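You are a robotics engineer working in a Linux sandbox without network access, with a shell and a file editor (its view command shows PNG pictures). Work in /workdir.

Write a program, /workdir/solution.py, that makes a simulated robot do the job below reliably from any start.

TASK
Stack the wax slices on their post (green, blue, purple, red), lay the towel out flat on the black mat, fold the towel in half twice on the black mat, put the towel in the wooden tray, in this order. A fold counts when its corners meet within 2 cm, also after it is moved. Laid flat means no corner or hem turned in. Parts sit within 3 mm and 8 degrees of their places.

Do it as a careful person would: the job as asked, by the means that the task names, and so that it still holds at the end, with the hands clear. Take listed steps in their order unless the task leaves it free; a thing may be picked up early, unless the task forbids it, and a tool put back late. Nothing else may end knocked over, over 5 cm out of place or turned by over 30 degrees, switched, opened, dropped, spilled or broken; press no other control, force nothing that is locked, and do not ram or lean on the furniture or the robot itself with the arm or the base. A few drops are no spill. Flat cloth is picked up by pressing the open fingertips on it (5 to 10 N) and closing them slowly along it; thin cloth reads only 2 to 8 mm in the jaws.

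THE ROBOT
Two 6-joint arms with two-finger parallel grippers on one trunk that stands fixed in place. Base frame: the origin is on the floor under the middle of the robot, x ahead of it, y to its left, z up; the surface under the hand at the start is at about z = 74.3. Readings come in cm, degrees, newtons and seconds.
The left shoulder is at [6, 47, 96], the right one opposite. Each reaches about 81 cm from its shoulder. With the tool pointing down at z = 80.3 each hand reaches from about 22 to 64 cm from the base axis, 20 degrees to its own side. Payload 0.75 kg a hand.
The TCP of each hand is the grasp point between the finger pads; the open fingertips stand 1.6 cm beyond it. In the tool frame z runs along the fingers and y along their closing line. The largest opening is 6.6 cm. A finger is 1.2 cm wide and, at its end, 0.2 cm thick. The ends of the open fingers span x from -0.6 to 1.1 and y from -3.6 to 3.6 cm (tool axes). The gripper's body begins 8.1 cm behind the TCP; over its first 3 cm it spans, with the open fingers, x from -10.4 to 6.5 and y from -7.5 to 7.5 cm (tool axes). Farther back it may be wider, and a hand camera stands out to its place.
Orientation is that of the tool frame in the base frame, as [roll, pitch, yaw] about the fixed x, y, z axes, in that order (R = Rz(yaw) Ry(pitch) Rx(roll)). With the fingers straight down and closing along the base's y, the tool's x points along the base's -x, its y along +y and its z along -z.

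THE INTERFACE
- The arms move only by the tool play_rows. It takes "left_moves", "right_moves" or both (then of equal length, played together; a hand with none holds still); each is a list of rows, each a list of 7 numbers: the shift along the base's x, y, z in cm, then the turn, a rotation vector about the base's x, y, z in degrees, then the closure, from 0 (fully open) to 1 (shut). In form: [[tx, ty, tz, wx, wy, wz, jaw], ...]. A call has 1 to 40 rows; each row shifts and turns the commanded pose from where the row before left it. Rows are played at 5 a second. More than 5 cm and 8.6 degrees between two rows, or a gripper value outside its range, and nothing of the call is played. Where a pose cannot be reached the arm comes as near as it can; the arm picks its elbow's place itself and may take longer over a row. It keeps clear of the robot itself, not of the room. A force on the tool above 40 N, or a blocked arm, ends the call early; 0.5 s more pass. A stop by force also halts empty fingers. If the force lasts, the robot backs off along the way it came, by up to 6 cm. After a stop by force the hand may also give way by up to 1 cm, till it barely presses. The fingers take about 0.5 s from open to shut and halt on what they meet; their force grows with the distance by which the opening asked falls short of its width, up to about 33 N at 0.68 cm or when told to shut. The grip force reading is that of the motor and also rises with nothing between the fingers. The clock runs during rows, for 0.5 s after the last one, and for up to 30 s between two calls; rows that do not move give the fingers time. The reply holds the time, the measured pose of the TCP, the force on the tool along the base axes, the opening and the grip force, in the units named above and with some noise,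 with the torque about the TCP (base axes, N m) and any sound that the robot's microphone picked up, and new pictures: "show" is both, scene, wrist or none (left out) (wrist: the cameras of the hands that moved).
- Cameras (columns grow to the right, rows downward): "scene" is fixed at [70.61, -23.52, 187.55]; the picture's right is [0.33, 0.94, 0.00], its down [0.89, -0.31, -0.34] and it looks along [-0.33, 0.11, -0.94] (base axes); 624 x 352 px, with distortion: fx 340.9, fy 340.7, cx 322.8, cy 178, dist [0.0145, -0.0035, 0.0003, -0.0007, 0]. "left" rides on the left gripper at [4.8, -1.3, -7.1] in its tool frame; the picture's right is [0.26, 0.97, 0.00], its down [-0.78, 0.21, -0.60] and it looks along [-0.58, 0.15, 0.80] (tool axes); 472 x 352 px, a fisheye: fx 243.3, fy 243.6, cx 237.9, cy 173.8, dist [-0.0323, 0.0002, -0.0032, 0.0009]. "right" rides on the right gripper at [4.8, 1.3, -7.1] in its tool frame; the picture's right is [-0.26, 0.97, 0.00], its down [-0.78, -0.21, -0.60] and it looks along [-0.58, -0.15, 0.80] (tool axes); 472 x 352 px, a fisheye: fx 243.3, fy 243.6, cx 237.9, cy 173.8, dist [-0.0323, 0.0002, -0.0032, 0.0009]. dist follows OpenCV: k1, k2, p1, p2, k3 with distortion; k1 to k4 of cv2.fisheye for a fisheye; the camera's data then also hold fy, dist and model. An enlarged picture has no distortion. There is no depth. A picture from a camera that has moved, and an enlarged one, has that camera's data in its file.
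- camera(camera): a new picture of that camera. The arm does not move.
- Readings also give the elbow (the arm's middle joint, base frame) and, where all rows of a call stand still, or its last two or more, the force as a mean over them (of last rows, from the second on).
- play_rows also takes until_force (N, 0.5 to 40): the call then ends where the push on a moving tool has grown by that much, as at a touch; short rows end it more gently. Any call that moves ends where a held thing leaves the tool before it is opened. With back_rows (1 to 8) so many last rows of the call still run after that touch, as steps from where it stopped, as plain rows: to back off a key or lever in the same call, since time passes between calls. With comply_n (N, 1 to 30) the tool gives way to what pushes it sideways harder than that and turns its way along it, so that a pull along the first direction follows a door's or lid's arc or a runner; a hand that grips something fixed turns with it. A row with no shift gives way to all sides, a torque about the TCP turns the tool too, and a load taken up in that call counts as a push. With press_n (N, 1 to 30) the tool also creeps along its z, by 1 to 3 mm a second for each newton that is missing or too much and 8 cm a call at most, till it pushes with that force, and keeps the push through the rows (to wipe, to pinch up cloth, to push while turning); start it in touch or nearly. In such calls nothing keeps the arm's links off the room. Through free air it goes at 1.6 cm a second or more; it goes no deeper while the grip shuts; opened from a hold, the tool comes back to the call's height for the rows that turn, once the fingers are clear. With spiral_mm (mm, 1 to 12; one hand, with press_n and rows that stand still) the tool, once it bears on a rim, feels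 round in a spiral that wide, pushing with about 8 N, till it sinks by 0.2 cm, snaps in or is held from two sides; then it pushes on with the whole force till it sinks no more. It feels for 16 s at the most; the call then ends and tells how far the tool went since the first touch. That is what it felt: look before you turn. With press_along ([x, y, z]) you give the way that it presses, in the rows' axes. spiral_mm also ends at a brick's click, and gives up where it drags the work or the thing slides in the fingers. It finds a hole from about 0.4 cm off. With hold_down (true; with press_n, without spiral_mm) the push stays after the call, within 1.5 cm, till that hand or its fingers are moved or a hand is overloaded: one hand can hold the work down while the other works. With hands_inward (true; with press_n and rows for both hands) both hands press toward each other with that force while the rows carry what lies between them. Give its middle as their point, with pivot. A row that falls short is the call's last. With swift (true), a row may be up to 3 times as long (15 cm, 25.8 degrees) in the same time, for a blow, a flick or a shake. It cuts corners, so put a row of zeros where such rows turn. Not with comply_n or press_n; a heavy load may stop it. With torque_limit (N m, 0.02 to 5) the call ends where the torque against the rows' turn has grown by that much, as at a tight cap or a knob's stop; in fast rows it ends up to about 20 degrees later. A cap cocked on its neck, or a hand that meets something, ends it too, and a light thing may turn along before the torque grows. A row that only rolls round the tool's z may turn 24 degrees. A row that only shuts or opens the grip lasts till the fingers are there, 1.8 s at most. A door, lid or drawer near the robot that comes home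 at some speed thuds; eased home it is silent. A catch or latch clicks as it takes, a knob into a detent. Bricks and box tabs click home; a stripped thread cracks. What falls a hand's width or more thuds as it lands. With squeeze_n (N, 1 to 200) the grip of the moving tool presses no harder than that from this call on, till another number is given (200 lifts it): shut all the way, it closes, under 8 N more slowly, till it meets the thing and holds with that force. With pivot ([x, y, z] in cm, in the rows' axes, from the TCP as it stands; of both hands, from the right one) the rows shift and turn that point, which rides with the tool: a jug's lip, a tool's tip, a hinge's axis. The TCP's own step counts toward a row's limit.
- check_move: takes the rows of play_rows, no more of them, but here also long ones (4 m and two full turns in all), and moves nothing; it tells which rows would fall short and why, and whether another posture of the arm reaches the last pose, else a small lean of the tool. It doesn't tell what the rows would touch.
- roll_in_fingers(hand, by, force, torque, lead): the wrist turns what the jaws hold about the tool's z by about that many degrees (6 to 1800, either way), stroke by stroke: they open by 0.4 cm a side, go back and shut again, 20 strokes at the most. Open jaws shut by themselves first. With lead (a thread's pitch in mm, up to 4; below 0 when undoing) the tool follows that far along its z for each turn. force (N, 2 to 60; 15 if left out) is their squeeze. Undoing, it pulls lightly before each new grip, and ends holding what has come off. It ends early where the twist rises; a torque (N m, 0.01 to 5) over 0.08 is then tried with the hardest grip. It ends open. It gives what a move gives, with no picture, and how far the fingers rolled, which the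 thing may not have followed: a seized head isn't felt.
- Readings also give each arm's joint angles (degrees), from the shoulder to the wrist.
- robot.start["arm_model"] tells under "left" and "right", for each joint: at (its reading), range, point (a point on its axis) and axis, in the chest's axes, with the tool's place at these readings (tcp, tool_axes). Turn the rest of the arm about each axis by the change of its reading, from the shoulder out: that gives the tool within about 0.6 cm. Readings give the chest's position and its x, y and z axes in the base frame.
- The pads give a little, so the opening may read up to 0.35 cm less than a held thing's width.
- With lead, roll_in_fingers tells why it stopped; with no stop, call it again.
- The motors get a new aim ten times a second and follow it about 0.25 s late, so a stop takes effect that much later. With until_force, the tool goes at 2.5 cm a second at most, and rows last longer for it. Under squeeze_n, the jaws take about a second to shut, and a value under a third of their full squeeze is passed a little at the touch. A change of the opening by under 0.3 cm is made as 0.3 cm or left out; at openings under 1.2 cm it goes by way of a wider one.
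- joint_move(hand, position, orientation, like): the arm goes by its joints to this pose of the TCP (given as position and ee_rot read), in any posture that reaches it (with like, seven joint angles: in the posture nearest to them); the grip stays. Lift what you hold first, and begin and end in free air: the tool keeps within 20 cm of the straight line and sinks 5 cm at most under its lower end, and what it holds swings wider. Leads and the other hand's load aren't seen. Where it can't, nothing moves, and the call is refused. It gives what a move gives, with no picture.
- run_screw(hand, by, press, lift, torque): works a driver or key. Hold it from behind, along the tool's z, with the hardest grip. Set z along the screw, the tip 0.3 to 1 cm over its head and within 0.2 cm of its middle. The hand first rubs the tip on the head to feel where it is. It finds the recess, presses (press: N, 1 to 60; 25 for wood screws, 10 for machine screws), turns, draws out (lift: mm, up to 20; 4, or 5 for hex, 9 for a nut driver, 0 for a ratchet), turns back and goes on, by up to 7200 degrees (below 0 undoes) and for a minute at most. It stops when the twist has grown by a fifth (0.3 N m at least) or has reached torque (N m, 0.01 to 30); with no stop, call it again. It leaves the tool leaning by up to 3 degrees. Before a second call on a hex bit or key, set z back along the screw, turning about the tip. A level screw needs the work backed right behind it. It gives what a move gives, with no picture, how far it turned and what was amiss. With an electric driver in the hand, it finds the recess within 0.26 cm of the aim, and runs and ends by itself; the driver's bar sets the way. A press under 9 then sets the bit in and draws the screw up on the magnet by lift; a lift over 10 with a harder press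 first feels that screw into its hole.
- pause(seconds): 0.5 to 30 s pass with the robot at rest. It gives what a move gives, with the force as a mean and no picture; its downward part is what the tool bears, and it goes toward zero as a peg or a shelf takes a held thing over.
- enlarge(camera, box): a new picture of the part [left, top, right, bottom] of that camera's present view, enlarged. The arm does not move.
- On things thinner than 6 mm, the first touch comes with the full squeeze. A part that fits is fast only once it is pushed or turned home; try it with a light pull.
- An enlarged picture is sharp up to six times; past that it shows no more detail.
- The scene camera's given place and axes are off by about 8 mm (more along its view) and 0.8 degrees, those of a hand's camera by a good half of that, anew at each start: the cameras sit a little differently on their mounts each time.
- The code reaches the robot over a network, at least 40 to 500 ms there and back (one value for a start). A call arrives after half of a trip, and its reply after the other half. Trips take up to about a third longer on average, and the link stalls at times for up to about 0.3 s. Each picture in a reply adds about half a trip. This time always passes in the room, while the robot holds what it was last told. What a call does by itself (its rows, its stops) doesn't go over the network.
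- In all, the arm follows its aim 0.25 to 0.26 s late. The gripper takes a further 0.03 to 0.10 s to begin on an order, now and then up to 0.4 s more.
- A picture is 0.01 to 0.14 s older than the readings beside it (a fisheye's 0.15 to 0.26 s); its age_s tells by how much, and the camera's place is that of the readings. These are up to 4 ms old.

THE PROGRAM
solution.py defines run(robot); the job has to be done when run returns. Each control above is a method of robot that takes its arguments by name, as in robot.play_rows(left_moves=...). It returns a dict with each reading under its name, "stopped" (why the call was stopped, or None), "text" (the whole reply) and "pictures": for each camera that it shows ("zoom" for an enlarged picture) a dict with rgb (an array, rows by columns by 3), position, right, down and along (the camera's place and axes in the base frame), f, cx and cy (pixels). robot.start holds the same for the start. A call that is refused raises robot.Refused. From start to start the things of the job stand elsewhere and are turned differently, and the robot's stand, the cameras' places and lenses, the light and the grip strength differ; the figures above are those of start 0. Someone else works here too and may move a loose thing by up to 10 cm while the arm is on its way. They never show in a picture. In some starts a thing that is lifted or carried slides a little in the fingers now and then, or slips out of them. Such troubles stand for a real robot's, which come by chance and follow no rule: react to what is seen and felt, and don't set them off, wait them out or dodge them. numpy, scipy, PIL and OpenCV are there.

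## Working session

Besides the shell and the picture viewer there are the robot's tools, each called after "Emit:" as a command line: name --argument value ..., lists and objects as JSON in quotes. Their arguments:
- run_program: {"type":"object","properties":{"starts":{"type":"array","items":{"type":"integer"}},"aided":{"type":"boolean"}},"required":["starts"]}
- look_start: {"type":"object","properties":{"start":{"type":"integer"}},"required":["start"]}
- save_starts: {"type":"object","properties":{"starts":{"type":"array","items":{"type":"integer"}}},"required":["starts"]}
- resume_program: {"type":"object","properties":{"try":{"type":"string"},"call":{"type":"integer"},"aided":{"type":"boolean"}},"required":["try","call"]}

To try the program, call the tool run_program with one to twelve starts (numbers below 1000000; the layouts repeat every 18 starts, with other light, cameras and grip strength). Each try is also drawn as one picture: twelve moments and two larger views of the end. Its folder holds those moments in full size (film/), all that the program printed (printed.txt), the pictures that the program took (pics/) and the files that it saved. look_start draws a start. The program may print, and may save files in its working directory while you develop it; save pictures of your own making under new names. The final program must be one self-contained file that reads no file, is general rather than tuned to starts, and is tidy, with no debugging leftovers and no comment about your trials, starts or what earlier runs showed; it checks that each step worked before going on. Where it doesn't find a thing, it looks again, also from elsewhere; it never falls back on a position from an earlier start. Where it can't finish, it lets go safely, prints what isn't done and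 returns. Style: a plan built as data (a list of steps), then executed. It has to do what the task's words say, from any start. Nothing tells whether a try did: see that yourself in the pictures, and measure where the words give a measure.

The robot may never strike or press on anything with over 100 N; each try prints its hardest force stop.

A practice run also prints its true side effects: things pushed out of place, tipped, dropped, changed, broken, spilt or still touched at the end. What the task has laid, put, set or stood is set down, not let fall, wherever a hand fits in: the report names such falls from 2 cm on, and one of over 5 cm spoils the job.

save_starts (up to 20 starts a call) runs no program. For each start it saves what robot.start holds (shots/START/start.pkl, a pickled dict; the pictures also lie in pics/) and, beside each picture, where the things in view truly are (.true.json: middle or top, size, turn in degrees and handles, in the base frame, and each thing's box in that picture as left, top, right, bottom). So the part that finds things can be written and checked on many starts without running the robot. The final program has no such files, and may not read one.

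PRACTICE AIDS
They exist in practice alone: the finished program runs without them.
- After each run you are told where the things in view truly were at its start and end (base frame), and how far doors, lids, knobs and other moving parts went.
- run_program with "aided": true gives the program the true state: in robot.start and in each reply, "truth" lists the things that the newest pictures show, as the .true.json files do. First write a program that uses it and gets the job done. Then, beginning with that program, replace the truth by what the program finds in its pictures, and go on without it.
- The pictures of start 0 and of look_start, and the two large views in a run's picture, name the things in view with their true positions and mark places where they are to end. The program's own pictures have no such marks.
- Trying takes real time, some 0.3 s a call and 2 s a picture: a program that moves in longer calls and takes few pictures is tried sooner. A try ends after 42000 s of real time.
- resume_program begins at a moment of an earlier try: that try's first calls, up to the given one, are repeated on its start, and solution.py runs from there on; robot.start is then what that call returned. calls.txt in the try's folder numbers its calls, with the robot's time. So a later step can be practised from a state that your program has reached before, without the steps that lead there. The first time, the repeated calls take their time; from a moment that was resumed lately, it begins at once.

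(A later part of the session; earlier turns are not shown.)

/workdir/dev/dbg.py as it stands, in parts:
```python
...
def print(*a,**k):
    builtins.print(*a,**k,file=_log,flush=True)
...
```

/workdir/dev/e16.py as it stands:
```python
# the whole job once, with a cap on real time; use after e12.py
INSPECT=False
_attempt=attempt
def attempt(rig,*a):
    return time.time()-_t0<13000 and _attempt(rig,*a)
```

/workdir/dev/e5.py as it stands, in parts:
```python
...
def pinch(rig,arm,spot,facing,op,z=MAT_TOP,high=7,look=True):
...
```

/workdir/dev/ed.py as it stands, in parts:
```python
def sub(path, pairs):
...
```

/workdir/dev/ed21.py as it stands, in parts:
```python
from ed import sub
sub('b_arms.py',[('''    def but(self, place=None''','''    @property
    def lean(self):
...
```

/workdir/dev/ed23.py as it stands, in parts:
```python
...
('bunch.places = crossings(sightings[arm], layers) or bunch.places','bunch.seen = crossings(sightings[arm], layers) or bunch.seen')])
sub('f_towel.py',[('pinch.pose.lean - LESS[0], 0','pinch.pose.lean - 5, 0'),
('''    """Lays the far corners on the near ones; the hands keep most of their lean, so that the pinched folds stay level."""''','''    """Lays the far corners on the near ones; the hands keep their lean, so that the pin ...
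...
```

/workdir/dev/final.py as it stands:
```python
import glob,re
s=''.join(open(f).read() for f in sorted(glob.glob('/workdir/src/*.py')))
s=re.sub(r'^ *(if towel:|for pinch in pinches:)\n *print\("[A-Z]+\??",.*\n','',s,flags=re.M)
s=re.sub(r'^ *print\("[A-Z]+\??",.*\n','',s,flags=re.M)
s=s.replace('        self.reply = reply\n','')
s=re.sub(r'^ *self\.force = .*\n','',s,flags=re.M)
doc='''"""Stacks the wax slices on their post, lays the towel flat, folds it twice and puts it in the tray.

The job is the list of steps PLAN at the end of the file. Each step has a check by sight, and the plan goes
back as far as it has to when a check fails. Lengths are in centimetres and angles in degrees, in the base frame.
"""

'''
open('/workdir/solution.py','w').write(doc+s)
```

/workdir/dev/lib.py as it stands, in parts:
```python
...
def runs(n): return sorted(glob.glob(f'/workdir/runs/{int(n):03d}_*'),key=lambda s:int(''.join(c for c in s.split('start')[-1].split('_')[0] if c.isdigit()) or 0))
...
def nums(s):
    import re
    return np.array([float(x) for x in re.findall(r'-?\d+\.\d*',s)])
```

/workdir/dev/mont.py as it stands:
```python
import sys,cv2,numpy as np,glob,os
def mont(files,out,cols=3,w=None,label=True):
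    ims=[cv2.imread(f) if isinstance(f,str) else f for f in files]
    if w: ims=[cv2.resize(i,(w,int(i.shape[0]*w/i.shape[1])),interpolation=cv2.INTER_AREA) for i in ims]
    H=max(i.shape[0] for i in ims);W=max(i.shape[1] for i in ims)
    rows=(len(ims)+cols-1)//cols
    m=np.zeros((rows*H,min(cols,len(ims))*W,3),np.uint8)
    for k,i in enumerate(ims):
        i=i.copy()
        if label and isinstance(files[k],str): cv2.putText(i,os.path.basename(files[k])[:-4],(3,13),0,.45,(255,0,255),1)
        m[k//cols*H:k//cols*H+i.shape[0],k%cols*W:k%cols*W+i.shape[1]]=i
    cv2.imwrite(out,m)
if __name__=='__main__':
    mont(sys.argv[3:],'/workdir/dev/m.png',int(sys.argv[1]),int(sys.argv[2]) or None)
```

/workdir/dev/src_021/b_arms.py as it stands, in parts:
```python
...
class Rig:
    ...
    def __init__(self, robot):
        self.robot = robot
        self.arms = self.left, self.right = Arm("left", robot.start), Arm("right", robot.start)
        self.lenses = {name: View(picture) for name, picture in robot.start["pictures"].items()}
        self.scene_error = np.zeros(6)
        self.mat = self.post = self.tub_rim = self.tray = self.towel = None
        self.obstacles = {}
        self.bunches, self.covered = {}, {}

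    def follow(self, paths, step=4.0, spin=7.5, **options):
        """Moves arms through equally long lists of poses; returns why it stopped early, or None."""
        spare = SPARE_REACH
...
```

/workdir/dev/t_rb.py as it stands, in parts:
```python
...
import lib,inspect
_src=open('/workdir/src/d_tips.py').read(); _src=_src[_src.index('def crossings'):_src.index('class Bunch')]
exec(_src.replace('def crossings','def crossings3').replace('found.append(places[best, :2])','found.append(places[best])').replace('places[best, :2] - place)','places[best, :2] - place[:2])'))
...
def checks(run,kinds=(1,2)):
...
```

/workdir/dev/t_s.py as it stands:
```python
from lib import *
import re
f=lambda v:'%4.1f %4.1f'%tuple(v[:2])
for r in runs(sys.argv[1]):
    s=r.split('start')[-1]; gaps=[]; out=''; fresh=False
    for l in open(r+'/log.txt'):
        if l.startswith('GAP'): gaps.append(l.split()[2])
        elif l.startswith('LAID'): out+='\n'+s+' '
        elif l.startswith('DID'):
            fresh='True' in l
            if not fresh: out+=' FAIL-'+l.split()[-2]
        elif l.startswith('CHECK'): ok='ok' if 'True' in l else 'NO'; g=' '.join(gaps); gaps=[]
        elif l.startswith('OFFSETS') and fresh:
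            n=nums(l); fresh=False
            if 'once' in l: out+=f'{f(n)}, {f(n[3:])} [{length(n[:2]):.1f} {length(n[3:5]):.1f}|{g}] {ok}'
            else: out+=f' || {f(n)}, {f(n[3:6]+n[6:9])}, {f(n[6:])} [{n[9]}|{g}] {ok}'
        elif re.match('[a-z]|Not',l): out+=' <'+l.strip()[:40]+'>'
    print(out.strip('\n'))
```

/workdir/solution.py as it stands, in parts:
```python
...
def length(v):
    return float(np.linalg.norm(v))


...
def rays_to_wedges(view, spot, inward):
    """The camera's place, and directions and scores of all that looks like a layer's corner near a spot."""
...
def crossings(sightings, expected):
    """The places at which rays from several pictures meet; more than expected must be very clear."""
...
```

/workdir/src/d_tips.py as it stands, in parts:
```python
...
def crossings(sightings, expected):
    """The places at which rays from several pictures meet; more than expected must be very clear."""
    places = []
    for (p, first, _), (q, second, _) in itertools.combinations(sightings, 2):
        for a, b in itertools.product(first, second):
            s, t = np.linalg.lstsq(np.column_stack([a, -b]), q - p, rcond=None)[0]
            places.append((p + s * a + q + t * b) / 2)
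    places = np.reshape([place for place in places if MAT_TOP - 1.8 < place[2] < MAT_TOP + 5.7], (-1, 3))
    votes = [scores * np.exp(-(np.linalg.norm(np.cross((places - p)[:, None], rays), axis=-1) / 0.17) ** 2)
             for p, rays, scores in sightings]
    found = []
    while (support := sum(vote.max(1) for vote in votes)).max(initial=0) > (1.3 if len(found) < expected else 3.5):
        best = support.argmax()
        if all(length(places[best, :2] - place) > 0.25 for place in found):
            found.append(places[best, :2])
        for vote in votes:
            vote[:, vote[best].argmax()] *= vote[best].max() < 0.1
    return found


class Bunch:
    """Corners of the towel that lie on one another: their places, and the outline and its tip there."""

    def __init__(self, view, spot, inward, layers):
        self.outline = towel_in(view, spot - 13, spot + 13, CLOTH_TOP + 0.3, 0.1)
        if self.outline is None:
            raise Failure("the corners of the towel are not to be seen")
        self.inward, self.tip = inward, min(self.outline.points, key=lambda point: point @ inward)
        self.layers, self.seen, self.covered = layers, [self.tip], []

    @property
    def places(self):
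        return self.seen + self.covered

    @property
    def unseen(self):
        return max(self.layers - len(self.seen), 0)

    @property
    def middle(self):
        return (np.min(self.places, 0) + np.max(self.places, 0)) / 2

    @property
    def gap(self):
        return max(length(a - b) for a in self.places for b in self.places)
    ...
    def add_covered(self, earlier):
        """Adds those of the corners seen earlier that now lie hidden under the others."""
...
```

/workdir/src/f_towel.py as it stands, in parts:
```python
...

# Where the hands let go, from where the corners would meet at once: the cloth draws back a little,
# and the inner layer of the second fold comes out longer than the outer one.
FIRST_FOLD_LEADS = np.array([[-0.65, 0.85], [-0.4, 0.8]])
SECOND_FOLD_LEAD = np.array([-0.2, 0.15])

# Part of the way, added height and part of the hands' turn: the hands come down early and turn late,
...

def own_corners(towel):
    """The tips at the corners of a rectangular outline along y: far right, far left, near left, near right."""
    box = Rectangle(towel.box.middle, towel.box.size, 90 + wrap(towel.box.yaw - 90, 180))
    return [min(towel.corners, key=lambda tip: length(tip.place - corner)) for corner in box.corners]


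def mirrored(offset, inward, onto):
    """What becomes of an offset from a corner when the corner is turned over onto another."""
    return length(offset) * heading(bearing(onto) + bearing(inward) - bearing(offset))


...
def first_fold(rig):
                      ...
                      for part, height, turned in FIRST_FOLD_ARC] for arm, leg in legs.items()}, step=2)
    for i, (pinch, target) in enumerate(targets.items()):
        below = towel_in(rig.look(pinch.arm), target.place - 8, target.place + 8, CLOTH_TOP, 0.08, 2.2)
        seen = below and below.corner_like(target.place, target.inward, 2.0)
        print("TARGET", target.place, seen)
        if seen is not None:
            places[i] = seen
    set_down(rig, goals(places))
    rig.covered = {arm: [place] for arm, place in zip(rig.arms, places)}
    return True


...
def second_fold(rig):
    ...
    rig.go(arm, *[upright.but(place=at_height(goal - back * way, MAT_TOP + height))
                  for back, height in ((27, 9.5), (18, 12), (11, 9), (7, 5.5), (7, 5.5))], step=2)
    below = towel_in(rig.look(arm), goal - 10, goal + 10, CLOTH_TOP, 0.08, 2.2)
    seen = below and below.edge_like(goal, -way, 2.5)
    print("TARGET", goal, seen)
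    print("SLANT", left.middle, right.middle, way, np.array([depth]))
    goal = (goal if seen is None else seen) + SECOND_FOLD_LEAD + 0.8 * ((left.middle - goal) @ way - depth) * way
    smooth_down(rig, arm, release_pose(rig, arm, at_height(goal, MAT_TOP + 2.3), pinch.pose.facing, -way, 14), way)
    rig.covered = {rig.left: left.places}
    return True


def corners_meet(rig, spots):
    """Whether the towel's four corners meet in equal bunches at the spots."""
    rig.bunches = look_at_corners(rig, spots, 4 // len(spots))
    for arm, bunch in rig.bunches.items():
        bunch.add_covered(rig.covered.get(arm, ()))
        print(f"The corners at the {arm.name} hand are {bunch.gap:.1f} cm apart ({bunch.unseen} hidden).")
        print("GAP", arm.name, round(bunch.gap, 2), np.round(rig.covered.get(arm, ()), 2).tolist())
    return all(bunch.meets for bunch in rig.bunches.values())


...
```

```bash
cd /workdir/dev; python3 t_s.py 21; python3 t_s.py 20 | head -50; cat e16.py | grep -n -i -A12 "OFFSETS" | head -40; grep -n "LEAD" ../runs/021_*/solution.py | head -4; grep -n "LEAD" $(ls -d ../runs/020_* | head -1)/solution.py | head -2
```

```text
1 -0.1  0.4,  0.3  1.5 [0.4 1.5|0.94 1.55] ok ||  0.2  0.0,  1.1  0.5,  0.4 -0.7 [1.4|1.38] ok
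1  0.3 -0.2, -0.3  1.2 [0.4 1.2|0.52 1.28] ok ||  0.3 -0.2,  2.8  1.2,  1.7 -1.1 [3.0|3.02] NO
1 -1.8 -1.4,  1.1  0.7 [2.3 1.3|2.32 1.41] NO
1 -0.4  0.4,  0.4  1.2 [0.6 1.3|1.3 1.38] ok || -0.2 -0.8,  0.1  0.2,  0.6 -1.3 [1.6|1.69] ok
1 -1.4  0.0,  0.2  1.4 [1.4 1.4|1.49 1.37] ok || -1.4 -1.0, -0.9  0.4, -1.1 -1.0 [1.7|1.53] ok <Not done: lay the towel out flat, fold t>
2  0.6  0.0,  0.5  1.4 [0.6 1.5|0.67 1.61] ok ||  0.2 -1.4,  1.2  1.0, -0.1 -1.4 [2.7|2.84] NO
2 -0.5 -0.6,  0.1  0.5 [0.8 0.5|0.74 0.48] ok ||  0.0 -0.4,  0.8  1.4,  0.1 -0.4 [2.0|1.97] NO
2 -1.4 -2.0, -0.2  0.8 [2.4 0.8|2.55 0.86] NO
2  0.3  0.0, -0.5  1.6 [0.3 1.7|0.31 1.73] ok ||  0.5 -0.2,  0.4  0.8,  0.6  0.4 [1.0|0.98] ok <Not done: lay the towel out flat, fold t>
4  0.3  0.4, -0.4  1.5 [0.5 1.6|0.48 1.56] ok ||  0.2  0.7,  0.5  0.8,  0.9  0.2 [0.9|0.95] ok
4  0.9 -0.2,  0.0  1.7 [0.9 1.7|1.0 1.74] ok ||  1.3  0.4,  1.1  1.4,  1.6  0.4 [1.8|1.85] ok
4 -0.7  0.2,  0.3  1.2 [0.7 1.2|0.0 1.25] ok || -0.3 -0.4, -0.3  0.1, -0.7 -0.6 [0.9|0.76] ok
4 -0.5 -0.1,  0.5  1.3 [0.5 1.4|0.87 1.88] ok FAIL-again FAIL-again
4  0.2 -0.1,  0.3  1.5 [0.2 1.5|0.3 1.62] ok ||  0.3 -1.0,  0.7  0.7,  0.2 -1.3 [2.1|2.03] NO <Not done: lay the towel out flat, fold t>
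5  0.5  0.6, -0.9  1.6 [0.8 1.8|0.9 1.9] ok ||  0.7  1.1,  0.2  1.2, -0.1  0.6 [1.3|1.28] ok
5  0.4  0.4,  0.2  1.5 [0.6 1.5|0.84 1.38] ok ||  0.6  0.5,  0.9  0.3,  0.2 -1.1 [1.6|1.62] ok
5 -1.0 -1.3,  0.4  1.2 [1.6 1.3|1.58 1.41] ok || -0.6 -1.4,  0.2 -0.2, -0.5 -1.9 [2.0|1.89] ok
5  0.2  0.3,  0.3  1.3 [0.4 1.3|0.32 1.33] ok ||  0.4  0.3,  0.8  0.1,  0.7  0.1 [0.8|0.87] ok <Not done: lay the towel out flat, fold t>
11 -0.1  0.1,  0.7  1.8 [0.1 1.9|0.0 2.02] NO
11 -0.2 -0.7,  0.2  1.2 [0.7 1.2|0.77 1.22] ok ||  0.4 -1.1,  1.0  0.9,  0.4 -0.9 [2.1|1.83] ok
11 -0.2  1.0, -0.8  3.0 [1.0 3.1|0.14 3.12] NO
11  0.6 -0.2,  0.4  1.8 [0.6 1.8|0.75 0.03] ok ||  0.8 -0.2,  1.2 -0.1,  0.8 -0.5 [1.2|1.13] ok
11  1.1  0.2, -1.0  1.8 [1.1 2.1|1.17 2.18] NO <Not done: lay the towel out flat, fold t>
12  0.5  0.5, -1.0  1.3 [0.7 1.6|0.79 1.63] ok ||  0.7  0.5,  0.0  0.5,  0.6  0.1 [0.9|0.74] ok
12 -1.0 -0.2, -1.2  1.9 [1.0 2.2|0.21 2.29] NO
12 -1.7 -0.1, -0.6  1.6 [1.7 1.7|4.57 1.77] NO
12 -0.7 -0.3, -1.7  1.1 [0.8 2.0|0.88 1.97] NO
12  0.2  1.3, -0.5  1.8 [1.3 1.9|1.43 1.91] ok ||  0.3  0.6, -0.2  1.0,  0.8  0.8 [1.1|1.27] ok <time> <Not done: lay the towel out flat, fold t>
16 -1.8  0.2, -1.6  0.8 [1.8 1.8|1.09 1.89] ok || -2.0  0.1, -2.6  0.8, -1.2 -0.3 [2.7|1.9] NO
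16  0.8 -0.8, -0.9  0.9 [1.1 1.3|1.3 1.24] ok FAIL-again FAIL-again
16  0.5  0.6, -0.6  1.7 [0.8 1.8|0.74 1.88] ok ||  0.7  0.0,  0.0  1.1,  0.5  0.4 [1.3|1.21] ok
16 -0.8  0.7, -0.4  1.0 [1.1 1.1|1.35 1.03] ok || -0.9 -0.1,  0.0 -0.4, -1.1 -0.9 [1.4|1.25] ok <Not done: lay the towel out flat, fold t>
17 -2.2 -0.4, -0.5  1.1 [2.2 1.2|2.23 1.32] NO
17 -0.3  0.1, -0.7  1.2 [0.3 1.4|0.32 1.5] ok || -0.2 -0.2, -0.3  0.4, -0.1  0.0 [0.6|0.52] ok
17  0.2 -0.2,  1.2  0.4 [0.3 1.3|0.4 1.15] ok ||  0.4 -0.7,  1.3  1.9, -0.2 -0.1 [2.8|2.84] NO
17  0.1  0.6, -0.6  1.4 [0.6 1.5|0.69 1.67] ok ||  0.3  0.2, -0.3  1.4, -0.2  0.4 [1.4|1.57] ok <Not done: lay the towel out flat, fold t>
19 -0.5 -0.8, -0.3  1.2 [0.9 1.2|0.97 1.34] ok || -0.4 -0.8,  0.4  0.8, -0.4 -0.1 [1.8|1.81] ok
19  0.0  0.0,  1.0  0.9 [0.0 1.3|0.09 1.14] ok ||  0.3 -1.2,  1.2  0.4,  0.1 -1.5 [2.2|2.17] NO
19  1.1  2.4, -2.8  3.1 [2.6 4.2|2.69 4.04] NO
19  0.7 -0.3, -0.1  1.4 [0.8 1.4|1.57 1.44] ok ||  0.7  0.4,  2.0  1.8,  1.0  0.7 [2.7|2.74] NO <Not done: lay the towel out flat, fold t>
22 -0.7 -0.3, -1.2  1.8 [0.8 2.2|0.78 2.19] NO
22  0.0 -0.1,  0.3  1.6 [0.1 1.6|0.11 1.68] ok ||  0.7  0.3,  0.9  0.4,  0.2 -0.2 [1.0|0.97] ok
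22  0.2  0.2, -1.6  2.1 [0.3 2.6|0.5 2.65] NO
22 -1.0 -0.3,  0.7  1.4 [1.0 1.6|0.0 1.78] ok FAIL-again FAIL-again <Not done: lay the towel out flat, fold t>
29 -1.3  1.6, -2.7  2.9 [2.1 4.0|] NO
29  1.5  0.1,  0.2  1.2 [1.5 1.2|1.51 1.34] ok FAIL-again FAIL-again ||  1.4 -0.4,  0.5  0.5,  0.6 -0.5 [1.5|1.05] ok
29 -0.4 -0.2,  0.2  2.0 [0.4 2.0|0.5 0.06] ok || -0.3 -0.2,  0.5  0.3,  1.4 -0.7 [1.8|1.65] ok
29  0.0 -0.8,  0.1  1.3 [0.8 1.3|0.98 1.21] ok FAIL-again ||  0.6 -0.9, -0.2  0.0, -1.3 -1.1 [1.9|1.72] ok <Not done: lay the towel out flat, fold t>
34  0.3 -0.1, -1.1  0.9 [0.3 1.4|0.38 1.38] ok FAIL-again FAIL-again ||  0.1 -1.1, -0.4  0.0, -0.7 -2.6 [2.7|2.64] NO
34 -0.2 -0.6, -0.6  0.9 [0.6 1.1|0.65 1.05] ok ||  0.0 -1.1, -0.6  0.1,  0.5 -1.1 [1.6|1.75] ok
34 -0.3  0.3,  0.1  1.8 [0.4 1.8|1.32 1.66] ok || -0.1 -0.6, -0.8  0.6,  0.0 -0.7 [1.5|1.69] ok
34  0.3  0.7, -0.1  1.0 [0.8 1.0|0.71 0.98] ok ||  0.3  0.6,  0.0  1.0,  1.0  0.6 [1.2|1.17] ok <Not done: lay the towel out flat, fold t>
54 -1.6 -0.6, -1.0  1.4 [1.7 1.7|1.8 1.81] ok FAIL-again
54 -0.5  0.4, -0.3  1.2 [0.6 1.2|1.03 1.2] ok FAIL-again || -0.3  0.0,  0.4  0.3,  0.6 -0.6 [1.1|1.2] ok ||  0.0  0.3,  0.9  1.0,  0.7 -1.0 [2.0|2.14] NO
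54  0.8  0.5,  0.1  1.7 [0.9 1.7|0.97 1.74] ok ||  1.1 -0.3,  1.3  1.8,  0.6  0.2 [2.2|2.36] NO
54  0.0 -1.1, -0.3  1.7 [1.1 1.7|0.99 1.71] ok ||  0.3 -0.6,  0.8  0.8,  0.6 -0.5 [1.5|1.43] ok ||  0.2 -0.7,  0.4  0.4, -0.6 -0.7 [1.5|1.51] ok
55 -0.3 -0.4, -1.5  0.4 [0.5 1.6|0.59 1.66] ok ||  0.4 -1.1,  0.2  0.6,  1.1 -1.2 [2.0|2.27] NO
55 -0.9  1.0, -0.3  1.6 [1.3 1.6|0.99 1.78] ok FAIL-again || -0.9  0.2, -0.2  0.1, -0.9 -0.5 [1.0|0.95] ok || -0.7  0.7, -0.2  0.4, -1.1 -0.8 [1.6|1.68] ok
57  0.0 -0.2, -0.9  1.3 [0.2 1.6|0.24 1.61] ok ||  0.1  0.8, -0.4 -0.2,  0.9 -0.1 [1.3|1.34] ok || -0.2  0.9, -0.4  0.0,  0.3  0.1 [0.9|1.12] ok
58 -1.2  0.6, -3.3  1.7 [1.3 3.7|1.52 3.85] NO
58 -0.6 -0.2, -2.0  3.0 [0.6 3.6|0.76 3.69] NO
58  0.5 -1.1, -0.6  2.2 [1.2 2.3|1.31 2.34] NO
58 -0.5  0.5, -1.9  1.6 [0.7 2.5|1.17 2.66] NO
58 -0.3 -0.4,  0.2  1.0 [0.5 1.0|0.54 1.19] ok FAIL-again ||  0.0 -1.3,  0.7  1.0,  0.0 -2.1 [3.2|3.31] NO
58 -0.9  1.4, -2.2  2.5 [1.7 3.3|1.22 3.38] NO
58  0.3  0.5,  0.4  1.6 [0.6 1.6|0.71 1.77] ok ||  0.5 -0.3,  0.8  1.6,  0.4  0.3 [1.9|2.42] NO
58  1.9 -0.2,  0.6  1.2 [1.9 1.3|1.95 1.38] NO
58  <Not done: lay the towel out flat, fold t>
61 -0.6 -0.1,  0.8  1.3 [0.6 1.5|0.85 1.29] ok || -0.5  0.1,  0.4 -0.1, -0.1 -0.9 [1.1|1.37] ok || -0.3  0.2,  0.4  0.4, -0.6 -1.1 [1.8|1.93] NO
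61  0.1 -0.4,  0.5  0.9 [0.4 1.0|1.22 1.05] ok ||  0.5 -0.3,  1.0  1.0,  0.0 -0.1 [1.5|2.05] NO
61 -0.8  0.4, -0.8  0.9 [0.9 1.2|1.11 1.31] ok || -0.7 -0.3, -0.2  0.8,  0.9 -0.2 [1.6|2.08] NO
61 -0.9 -0.2, -0.5  1.2 [0.9 1.3|0.99 1.27] ok || -0.5 -0.5, -0.1  0.6,  0.4 -0.7 [1.4|1.43] ok || -0.1 -0.4,  0.0  0.6,  0.2 -0.6 [1.2|1.12] ok
63  0.5  0.3, -0.8  1.1 [0.6 1.4|1.12 1.32] ok FAIL-again FAIL-again || -0.5 -1.7,  0.2  1.0, -0.4 -2.0 [3.1|3.07] NO
63  0.3 -0.1, -0.5  1.2 [0.3 1.3|0.34 1.32] ok ||  0.4 -0.2,  0.1 -0.2,  0.6 -0.3 [0.7|0.62] ok ||  0.5 -0.1,  0.7  0.4,  0.3 -0.5 [1.0|1.06] ok
65 -2.1  0.7, -3.0  1.5 [2.2 3.4|2.18 3.39] NO
65 -3.4  3.6, -6.1 10.6 [5.0 12.2|] NO
65  0.6 -0.2,  0.3  1.5 [0.6 1.5|0.64 1.63] ok ||  1.0  0.2,  0.9  0.6,  0.9  0.2 [1.1|1.07] ok ||  0.7  0.3,  0.7  1.0,  0.0  0.1 [1.2|1.23] ok
66  1.2  0.1, -0.5  1.9 [1.2 2.0|1.25 2.01] NO
66 -0.5  0.3,  0.0  1.2 [0.6 1.2|0.0 1.22] ok FAIL-again || -0.2 -1.2,  0.1  0.0, -0.4 -1.4 [1.5|1.53] ok || -0.2 -1.1,  0.5  0.7, -0.9 -1.4 [2.5|2.53] NO
66  0.2  0.1, -0.5  1.2 [0.2 1.3|0.77 1.41] ok ||  0.6 -0.1,  0.6  1.6,  0.7  0.3 [1.7|1.79] ok ||  0.5 -0.3,  0.7  1.7,  0.0  0.3 [2.0|1.95] NO
66  0.1  0.4,  0.5  1.8 [0.4 1.9|0.39 1.82] ok ||  0.4 -0.1,  0.1  0.2, -0.4 -0.3 [0.8|0.88] ok ||  0.3  0.3,  0.0  0.5, -1.0 -0.6 [1.6|1.44] ok
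68  0.0  0.3,  0.3  2.0 [0.3 2.0|0.22 2.07] NO
68  0.2 -0.6,  0.8  1.4 [0.6 1.6|0.88 1.72] ok ||  0.4 -0.6,  1.1  1.1,  0.0 -0.3 [1.8|2.04] NO
68  0.9 -0.2,  0.4  1.5 [0.9 1.6|0.89 1.71] ok ||  1.1 -0.3,  0.8  1.4,  0.5  0.0 [1.7|1.92] NO
68  0.0  0.4,  0.1  1.6 [0.4 1.6|1.24 1.59] ok ||  0.3  0.4, -0.2  0.3,  0.1 -0.4 [0.8|1.75] ok ||  0.2  0.3, -0.1  0.6, -0.2  0.1 [0.6|0.58] ok
 FAIL-slice
69  0.2 -0.3, -0.4  1.3 [0.4 1.4|0.39 1.35] ok ||  0.6  0.1,  0.6  1.1,  0.5  0.3 [1.3|1.85] ok ||  0.5  0.2,  0.5  1.6,  0.1 -0.1 [1.7|1.78] ok
70 25.0 -9.8, -0.6  2.4 [26.9 2.5|] NO FAIL-flat FAIL-flat
70  1.0  0.0,  0.9  1.2 [1.0 1.5|1.07 1.61] ok ||  1.1  0.3,  1.4  1.1,  0.9  0.4 [1.8|1.69] ok ||  1.1  0.4,  1.4  1.6,  0.1  0.0 [2.1|2.16] NO
70 -0.8  0.2, -0.9  1.1 [0.8 1.4|1.13 1.35] ok || -0.8  0.6, -0.8  0.2,  0.2 -0.6 [1.6|1.85] ok || -1.0  0.2, -0.8  0.1, -0.2 -0.7 [1.2|1.37] ok
71 -0.1  0.9, -0.1  1.9 [0.9 1.9|0.12 2.05] NO
71 -1.7  0.0, -0.6  1.6 [1.7 1.7|1.39 1.78] ok || -1.2  0.3, -1.0  0.4, -0.8 -0.1 [1.2|0.66] ok || -0.9  0.3, -0.7  0.7, -0.6 -0.4 [1.1|1.14] ok
../runs/021_start1/solution.py:1477:FIRST_FOLD_LEADS = np.array([[-0.6, 0.85], [-0.35, 0.85]])
../runs/021_start1/solution.py:1478:SECOND_FOLD_LEAD = np.array([-0.2, 0.25])
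../runs/021_start1/solution.py:1511:        for place, lead, (pinch, target) in zip(places, FIRST_FOLD_LEADS, targets.items()):
../runs/021_start1/solution.py:1569:    goal = (goal if seen is None else seen) + SECOND_FOLD_LEAD + 0.8 * ((left.middle - goal) @ way - depth) * way
1460:FIRST_FOLD_LEADS = np.array([[-0.6, 0.85], [-0.35, 0.85]])
1461:SECOND_FOLD_LEAD = np.array([-0.2, 0.25])
```

```bash
cd /workdir/dev; cat > t_opt.py <<'EOF'
from lib import *
import re
F1=[];F2=[];D=[]
for b in (20,21):
  for r in runs(b):
    fresh=False; a=p=None
    for l in open(r+'/log.txt'):
        if l.startswith('DID'): fresh='True' in l
        elif l.startswith('OFFSETS') and fresh:
            fresh=False; n=nums(l)
            if 'once' in l: a=n; F1.append(np.r_[n[:2],n[3:5]])
            else:
                P=np.array([[0,0],n[:2],n[3:5]+n[6:8],n[6:8]])
                if 'tray' in l: D.append(P-p)
                else: p=P; F2.append(P)
F1=np.array(F1);F2=np.array(F2);D=np.array(D); print(len(F1),len(F2),len(D)); print(np.median(F1,0)); print(np.median(F2,0)); print(np.median(D,0),D.std(0))
gap=lambda P:np.linalg.norm(P[...,:,None,:]-P[...,None,:,:],axis=-1).max((-1,-2))
soft=lambda g:1/(1+np.exp((g-1.72)/.1))
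for dx in (-.8,-.6,-.4,-.2,0,.2,.4):
    row=[]
    for dy in (-.6,-.4,-.2,0,.2,.4):
        P=F2.copy(); P[:,2:]+=[dx,dy]
        row.append((soft(gap(P))[:,None]*soft(gap(P[:,None]+D[None]))).mean())
    print(dx,np.array(row))
print('inner only')
for dx in (-.6,-.4,-.2,0,.2):
    row=[]
    for dy in (-.6,-.4,-.2,0,.2):
        P=F2.copy(); P[:,2]+=[dx,dy]
        row.append((soft(gap(P))[:,None]*soft(gap(P[:,None]+D[None]))).mean()*soft(np.hypot(F1[:,2]+dx,F1[:,3]-dy)-.1).mean())
    print(dx,np.array(row))
print('layer2 only')
for dx in (-.4,-.2,0,.2,.4):
    row=[]
    for dy in (-.4,-.2,0,.2,.4,.6):
        P=F2.copy(); P[:,1]+=[dx,dy]
        row.append((soft(gap(P))[:,None]*soft(gap(P[:,None]+D[None]))).mean())
    print(dx,np.array(row))
EOF
python3 t_opt.py
```

```text
90 61 16
[ 0.   0.  -0.3  1.4]
[[ 0.   0. ]
 [ 0.3 -0.2]
 [ 0.4  0.6]
 [ 0.4 -0.4]]
[[ 0.    0.  ]
 [-0.05  0.1 ]
 [ 0.    0.3 ]
 [-0.45 -0.2 ]] [[0.   0.  ]
 [0.21 0.21]
 [0.25 0.29]
 [0.34 0.24]]
-0.8 [0.21 0.23 0.24 0.24 0.21 0.18]
-0.6 [0.25 0.28 0.29 0.28 0.26 0.22]
-0.4 [0.28 0.32 0.34 0.32 0.29 0.25]
-0.2 [0.31 0.34 0.36 0.35 0.31 0.27]
0 [0.31 0.34 0.36 0.35 0.32 0.27]
0.2 [0.3  0.33 0.34 0.33 0.3  0.25]
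0.4 [0.28 0.3  0.31 0.3  0.27 0.22]
inner only
-0.6 [0.09 0.14 0.17 0.18 0.16]
-0.4 [0.11 0.17 0.22 0.22 0.19]
-0.2 [0.12 0.19 0.24 0.24 0.21]
0 [0.12 0.19 0.24 0.25 0.22]
0.2 [0.11 0.18 0.22 0.23 0.2 ]
layer2 only
-0.4 [0.29 0.32 0.32 0.32 0.3  0.27]
-0.2 [0.3  0.33 0.34 0.33 0.31 0.28]
0 [0.31 0.34 0.35 0.34 0.32 0.29]
0.2 [0.3  0.33 0.34 0.34 0.31 0.28]
0.4 [0.29 0.31 0.32 0.32 0.29 0.26]
```

```bash
cd /workdir/dev; mkdir -p src_023; cp ../src/*.py src_023/; cat > ed25.py <<'EOF'
from ed import sub
sub('d_tips.py',[
('"""The places at which rays from several pictures meet; more than expected must be very clear."""',
 '"""Where rays from several pictures meet, from low to high; more places than expected must be very clear."""'),
('''        if all(length(places[best, :2] - place) > 0.25 for place in found):
            found.append(places[best, :2])
''','''        if all(length((places[best] - place)[:2]) > 0.25 for place in found):
            found.append(places[best])
'''),
('''    return found


class Bunch''','''    return [place[:2] for place in sorted(found, key=lambda place: place[2])]


class Bunch'''),
('''    @property
    def meets(self):''','''    @property
    def offset(self):
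        """From the lowest corner to the highest."""
        return self.seen[-1] - (self.covered + self.seen)[0]

    @property
    def meets(self):'''),
])
sub('b_arms.py',[
('''        self.bunches, self.covered = {}, {}
''','''        self.bunches, self.covered = {}, {}
        self.first_leads = {arm: Lead(*FIRST_FOLD_LEADS[arm.name]) for arm in self.arms}
        self.second_lead, self.leads_to_judge = Lead(*SECOND_FOLD_LEAD), {}
'''),
])
sub('f_towel.py',[
('''# Where the hands let go, from where the corners would meet at once: the cloth draws back a little,
# and the inner layer of the second fold comes out longer than the outer one.
FIRST_FOLD_LEADS = np.array([[-0.65, 0.85], [-0.4, 0.8]])
SECOND_FOLD_LEAD = np.array([-0.2, 0.15])
''','''# Where a hand lets go, from where the corners would meet at once, and the offset that the top corner is to have:
# the cloth draws back a little, and the inner layer of the second fold comes out longer than the outer one.
FIRST_FOLD_LEADS = {"left": ((-0.65, 0.85), (0.0, 0.1)), "right": ((-0.4, 0.8), (-0.3, 1.4))}
SECOND_FOLD_LEAD = ((-0.3, 0.15), (0.35, -0.55))
'''),
('''def own_corners(towel):''','''class Lead:
    """A shift of the place where a hand lets go, corrected by how the corners come to lie."""

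    def __init__(self, shift, wished_offset):
        self.shift, self.wished_offset, self.weight = np.array(shift), wished_offset, 3

    def correct(self, bunch):
        self.weight += 1
        self.shift -= np.clip(bunch.offset - self.wished_offset, -1.2, 1.2) / min(self.weight, 6)


def own_corners(towel):'''),
('''        for place, lead, (pinch, target) in zip(places, FIRST_FOLD_LEADS, targets.items()):
            place = place + lead + 0.9 * mirrored(pinch.hold - pinch.spot, pinch.inward, target.inward)
''','''        for place, lead, (pinch, target) in zip(places, rig.first_leads.values(), targets.items()):
            place = place + lead.shift + 0.9 * mirrored(pinch.hold - pinch.spot, pinch.inward, target.inward)
'''),
('''    rig.covered = {arm: [place] for arm, place in zip(rig.arms, places)}
''','''    rig.covered, rig.leads_to_judge = {arm: [place] for arm, place in zip(rig.arms, places)}, dict(rig.first_leads)
'''),
('''    goal = (goal if seen is None else seen) + SECOND_FOLD_LEAD + 0.8 * ((left.middle - goal) @ way - depth) * way
''','''    goal = (goal if seen is None else seen) + rig.second_lead.shift + 0.8 * ((left.middle - goal) @ way - depth) * way
'''),
('''    rig.covered = {rig.left: left.places}
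''','''    rig.covered, rig.leads_to_judge = {rig.left: left.places}, {rig.left: rig.second_lead}
'''),
('''        bunch.add_covered(rig.covered.get(arm, ()))
        print(f"The corners''','''        bunch.add_covered(rig.covered.get(arm, ()))
        if arm in rig.leads_to_judge and bunch.gap < 3.2:
            rig.leads_to_judge[arm].correct(bunch)
        print(f"The corners'''),
('''    return all(bunch.meets for bunch in rig.bunches.values())
''','''    rig.leads_to_judge = {}
    return all(bunch.meets for bunch in rig.bunches.values())
'''),
])
EOF
python3 ed25.py; python3 final.py; diff final_023.py ../solution.py; awk 'length>120' ../solution.py; cat mock.py | head -80
```

```text
405a406,407
>         self.first_leads = {arm: Lead(*FIRST_FOLD_LEADS[arm.name]) for arm in self.arms}
>         self.second_lead, self.leads_to_judge = Lead(*SECOND_FOLD_LEAD), {}
786c788
<     """The places at which rays from several pictures meet; more than expected must be very clear."""
---
>     """Where rays from several pictures meet, from low to high; more places than expected must be very clear."""
798,799c800,801
<         if all(length(places[best, :2] - place) > 0.25 for place in found):
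<             found.append(places[best, :2])
---
>         if all(length((places[best] - place)[:2]) > 0.25 for place in found):
>             found.append(places[best])
802c804
<     return found
---
>     return [place[:2] for place in sorted(found, key=lambda place: place[2])]
831a834,838
>     def offset(self):
>         """From the lowest corner to the highest."""
>         return self.seen[-1] - (self.covered + self.seen)[0]
> 
>     @property
1476,1479c1483,1486
< # Where the hands let go, from where the corners would meet at once: the cloth draws back a little,
< # and the inner layer of the second fold comes out longer than the outer one.
< FIRST_FOLD_LEADS = np.array([[-0.65, 0.85], [-0.4, 0.8]])
< SECOND_FOLD_LEAD = np.array([-0.2, 0.15])
---
> # Where a hand lets go, from where the corners would meet at once, and the offset that the top corner is to have:
> # the cloth draws back a little, and the inner layer of the second fold comes out longer than the outer one.
> FIRST_FOLD_LEADS = {"left": ((-0.65, 0.85), (0.0, 0.1)), "right": ((-0.4, 0.8), (-0.3, 1.4))}
> SECOND_FOLD_LEAD = ((-0.3, 0.15), (0.35, -0.55))
1485a1493,1503
> class Lead:
>     """A shift of the place where a hand lets go, corrected by how the corners come to lie."""
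> 
>     def __init__(self, shift, wished_offset):
>         self.shift, self.wished_offset, self.weight = np.array(shift), wished_offset, 3
> 
>     def correct(self, bunch):
>         self.weight += 1
>         self.shift -= np.clip(bunch.offset - self.wished_offset, -1.2, 1.2) / min(self.weight, 6)
> 
> 
1512,1513c1530,1531
<         for place, lead, (pinch, target) in zip(places, FIRST_FOLD_LEADS, targets.items()):
<             place = place + lead + 0.9 * mirrored(pinch.hold - pinch.spot, pinch.inward, target.inward)
---
>         for place, lead, (pinch, target) in zip(places, rig.first_leads.values(), targets.items()):
>             place = place + lead.shift + 0.9 * mirrored(pinch.hold - pinch.spot, pinch.inward, target.inward)
1530c1548
<     rig.covered = {arm: [place] for arm, place in zip(rig.arms, places)}
---
>     rig.covered, rig.leads_to_judge = {arm: [place] for arm, place in zip(rig.arms, places)}, dict(rig.first_leads)
1568c1586
<     goal = (goal if seen is None else seen) + SECOND_FOLD_LEAD + 0.8 * ((left.middle - goal) @ way - depth) * way
---
>     goal = (goal if seen is None else seen) + rig.second_lead.shift + 0.8 * ((left.middle - goal) @ way - depth) * way
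1570c1588
<     rig.covered = {rig.left: left.places}
---
>     rig.covered, rig.leads_to_judge = {rig.left: left.places}, {rig.left: rig.second_lead}
1578a1597,1598
>         if arm in rig.leads_to_judge and bunch.gap < 3.2:
>             rig.leads_to_judge[arm].correct(bunch)
1579a1600
>     rig.leads_to_judge = {}
# kinematic dry run of solution.py: checks code paths, row limits and reach
import sys,os,pickle,json,numpy as np,cv2
os.makedirs('/tmp/mock',exist_ok=True); os.chdir('/tmp/mock'); sys.path.insert(0,'/workdir')
import solution as S
from scipy.spatial.transform import Rotation as R
class Robot:
    class Refused(Exception): pass
    def __init__(s,n):
        s.start=pickle.load(open(f'/workdir/shots/{n}/start.pkl','rb')); s.T=json.load(open(f'/workdir/shots/{n}/pics/000_scene.true.json'))['things']
        s.start['truth']=s.T; s.r=dict(s.start); s.mat=S.Rectangle([o for o in s.T if o['name']=='black mat'][0]['top'],(44,45),0); s.state=0; s.n=n; s.told=set()
        s.arms={a:S.Arm(a,s.start) for a in ('left','right')}
    def towel(s):
        n=s.mat.middle[0]-22;y=np.clip(-10,s.mat.middle[1]-2.2,s.mat.middle[1]+2.2); Q=lambda x,dy,a,b:S.Rectangle((n+x,y+dy),(a,b),0).corners
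        return [S.Rectangle(s.mat.middle+[10,38],(19,19),5).corners,[[n+10,y-12],[n+16,y-10],[n+22,y+15],[n+9,y-5]],[[n+28,y-20],[n+28,y+20],[n+7,y+5]],Q(16,0,28,35.5),Q(9,0,14,35.5),Q(9,-8,14,35.5),Q(9,0,14,18)][min(s.state,6)]
    def play_rows(s,**k):
        s.r['stopped']=None
        for i in range(40):
            for a,row in [(a,k[a+'_moves'][i]) for a in ('left','right') if len(k.get(a+'_moves',[]))>i]:
                assert np.linalg.norm(row[:3])<=5*(3 if k.get('swift') else 1) and np.linalg.norm(row[3:6])<=8.6*(3 if k.get('swift') else 1),row
                if k.get('until_force')==6 and np.linalg.norm(np.subtract(s.r['left_position'],s.r['right_position']))>33: s.r['stopped']='touch'; break
                s.r[a+'_position']=np.add(s.r[a+'_position'],row[:3]); s.r[a+'_ee_rot']=(R.from_rotvec(row[3:6],degrees=True)*R.from_euler('xyz',s.r[a+'_ee_rot'],degrees=True)).as_euler('xyz',degrees=True)
                o=max(6.6*(1-row[6]),.4)
                if o==.4<s.r[a+'_opening'] and (a=='right' or s.state==0): s.state+=1
                if o>.4==s.r[a+'_opening'] and s.state==5: s.state+=1
                s.r[a+'_opening']=o; A=s.arms[a]; A.update(s.r); p=A.reading
                if (A.spare_reach(p)<0 or abs(S.wrap(p.facing-A.outward(p.place)))>168) and (s.state,a) not in s.told: s.told.add((s.state,a)); print('REACH',s.n,s.state,a,p.place,round(p.facing),round(A.spare_reach(p),1))
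        s.r['time_s']=round(s.r['time_s']+.8+.2*len(k.get('left_moves') or k['right_moves']),1)
        return dict(s.r)
    def camera(s,camera,box=None):
        p=dict(s.start['pictures'][camera])
        if camera!='scene':
            A=s.arms[camera]; v=A.camera_at(S.View(p),A.reading); p.update(position=v.position,right=v.axes[:,0],down=v.axes[:,1],along=v.axes[:,2])
        if box:
            h,w=p['rgb'].shape[:2]; z=min(w/(box[2]-box[0]),h/(box[3]-box[1])); p.update(f=p['f']*z,fy=p['f']*z,cx=w/2+z*(p['cx']-(box[0]+box[2])/2),cy=h/2+z*(p['cy']-(box[1]+box[3])/2))
        v=S.View(p); im=np.full_like(p['rgb'],150); t=[o for o in s.T if 'tray' in o['name']][0]
        for P,c,z in ((s.mat.corners,(50,50,50),74.3),(S.Rectangle(t['top'],(25,21),t['yaw']+90).corners,(180,140,88),76.4),(s.towel(),(200,160,55),74.7)):
            P=np.array(P,float); P=[a+t*(b-a) for a,b in zip(P,np.roll(P,-1,0)) for t in np.arange(30)/30]
            cv2.fillPoly(im,[np.int32(v.project([S.at_height(q,z) for q in P])*16)],c,cv2.LINE_AA,4)
        c=np.array([S.at_height(q,74.6) for q in s.towel()]); c=c[[0,0,3,3]] if s.state>3 else c
        p['rgb']=im; return dict(pictures={'zoom' if box else camera:p},truth=[dict(name="towel",own_corners=c.round(1).tolist())])
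    enlarge=camera
for n in map(int,sys.argv[1:]):
    r=Robot(n)
    def cal(rig): rig.mat=r.mat; rig.follow({a:[S.rest_pose(a)] for a in rig.arms}); return True
    S.calibrate=cal; S.run(r); print(n,'done',r.state,r.r['time_s'])
```

```bash
cd /workdir/dev; python3 - <<'EOF'
from ed import sub
sub('f_towel.py',[("if arm in rig.leads_to_judge and bunch.gap < 3.2:","if arm in rig.leads_to_judge:")])
EOF
python3 final.py; cat >> ../solution.py <<'EOF'
PLAN=PLAN[:2]+[s._replace(tries=2) for s in PLAN[-4:]]
_c=Lead.correct
def _cc(self,b):
    _c(self,b); print('LEAD',b.offset,self.shift,self.weight)
Lead.correct=_cc
EOF
timeout 500 python3 -W ignore mock.py 1 2>&1 | tail -30; python3 final.py
cat > t_off.py <<'EOF'
from t_rb import *
import t_rb
rig,out=checks(glob.glob('/workdir/runs/*_start129')[-1])
for f,k,name,b,views,towel in out:
    old=np.array(b.seen); b.seen=crossings([rays_to_wedges(v,b.tip+b.inward,b.inward) for v in views],b.layers)
    print(f,k,name,np.allclose(old,b.seen),b.offset,round(b.gap,1))
EOF
python3 -W ignore t_off.py | grep -v "^[A-Z]"
```

```text
Done: find the black mat
Done: find the tray, the post and the towel
Done: lay the towel out flat
LEAD [0. 0.] [-0.65   0.875] 4
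The corners at the left hand are 0.0 cm apart (1 hidden).
LEAD [0. 0.] [-0.475  1.1  ] 4
The corners at the right hand are 0.0 cm apart (1 hidden).
Done: fold the towel once
LEAD [0. 0.] [-0.2125  0.0125] 4
The corners at the left hand are 0.0 cm apart (3 hidden).
Not yet: fold the towel again
Not yet: lay the towel out flat
Not done: lay the towel out flat, fold the towel once, fold the towel again, put the towel in the tray
1 done 14 664.0
129 True mat [48.71 -9.92] -0.4 
 left cam [-0.69  0.17 -0.08] joints [-0.36 -0.2   0.01  1.31 -0.37 -2.  ] 
 right cam [-0.34  0.19 -0.59] joints [-1.45 -0.33 -0.37  2.86  1.48  0.72]Traceback (most recent call last):
  File "/workdir/dev/t_off.py", line 3, in <module>
    rig,out=checks(glob.glob('/workdir/runs/*_start129')[-1])
            ~~~~~~^^^^^^^^^^^^^^^^^^^^^^^^^^^^^^^^^^^^^^^^^^^
  File "/workdir/dev/t_rb.py", line 23, in checks
    b.xyz=sorted(crossings3([rays_to_wedges(v,b.tip+b.inward,b.inward) for v in views],b.layers),key=lambda p:p[2])
          ~~~~~~^^^^^^^^^^^^^^^^^^^^^^^^^^^^^^^^^^^^^^^^^^^^^^^^^^^^^^^^^^^^^^^^^^^^^^^^^^^^^^^^^^^^^^^^^^^^^^^^^^^
  File "/workdir/dev/t_rb.py", line 23, in <lambda>
    b.xyz=sorted(crossings3([rays_to_wedges(v,b.tip+b.inward,b.inward) for v in views],b.layers),key=lambda p:p[2])
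                                                                                                              ~^^^
IndexError: index 2 is out of bounds for axis 0 with size 2
```

```bash
cd /workdir/dev; sed -i "s#/workdir/src/d_tips.py#/workdir/dev/src_023/d_tips.py#" t_rb.py; python3 -W ignore t_off.py | grep -v "^[A-Z]"; python3 final.py; cp ../solution.py final_024.py; python3 -m py_compile ../solution.py && echo compiled; awk 'length>120' ../solution.py | wc -l; grep -c "print(" ../solution.py; tail -8 ../solution.py
```

```text
129 True mat [48.71 -9.92] -0.4 
 left cam [-0.69  0.17 -0.08] joints [-0.36 -0.2   0.01  1.31 -0.37 -2.  ] 
 right cam [-0.34  0.19 -0.59] joints [-1.45 -0.33 -0.37  2.86  1.48  0.72]
308_zoom.png 1 left True [0.41 0.5 ] 0.6
308_zoom.png 1 right True [0.28 1.05] 1.1
362_zoom.png 2 left True [0.2 0.9] 2.7
470_zoom.png 1 left True [0. 0.] 0.0
470_zoom.png 1 right True [0.38 1.07] 1.1
524_zoom.png 2 left True [-0.01  0.66] 2.6
603_zoom.png 1 left True [-0.55 -0.45] 0.7
603_zoom.png 1 right True [-1.01  0.79] 1.3
639_zoom.png 1 left True [-0.28 -1.12] 1.2
639_zoom.png 1 right True [0. 0.] 0.0
675_zoom.png 1 left True [-0.87 -2.49] 2.6
675_zoom.png 1 right True [ 0.58 -1.59] 1.7
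773_zoom.png 1 left True [ 0.16 -0.33] 0.4
773_zoom.png 1 right True [-1.09  1.29] 1.7
826_zoom.png 2 left True [ 1.11 -1.03] 1.5
927_zoom.png 1 left True [ 0.73 -0.2 ] 0.8
927_zoom.png 1 right True [1.39 1.37] 2.0
1013_zoom.png 1 left True [0.29 0.01] 0.3
1013_zoom.png 1 right True [-0.96  0.79] 1.2
1066_zoom.png 2 left True [ 0.72 -0.29] 1.1
compiled
0
4
    return plan[index:]


def run(robot):
    rig = Rig(robot)
    undone = execute(rig, PLAN)
    attempt(rig, park)
    print("Not done: " + ", ".join(step.name for step in undone) if undone else "All steps are done.")
```

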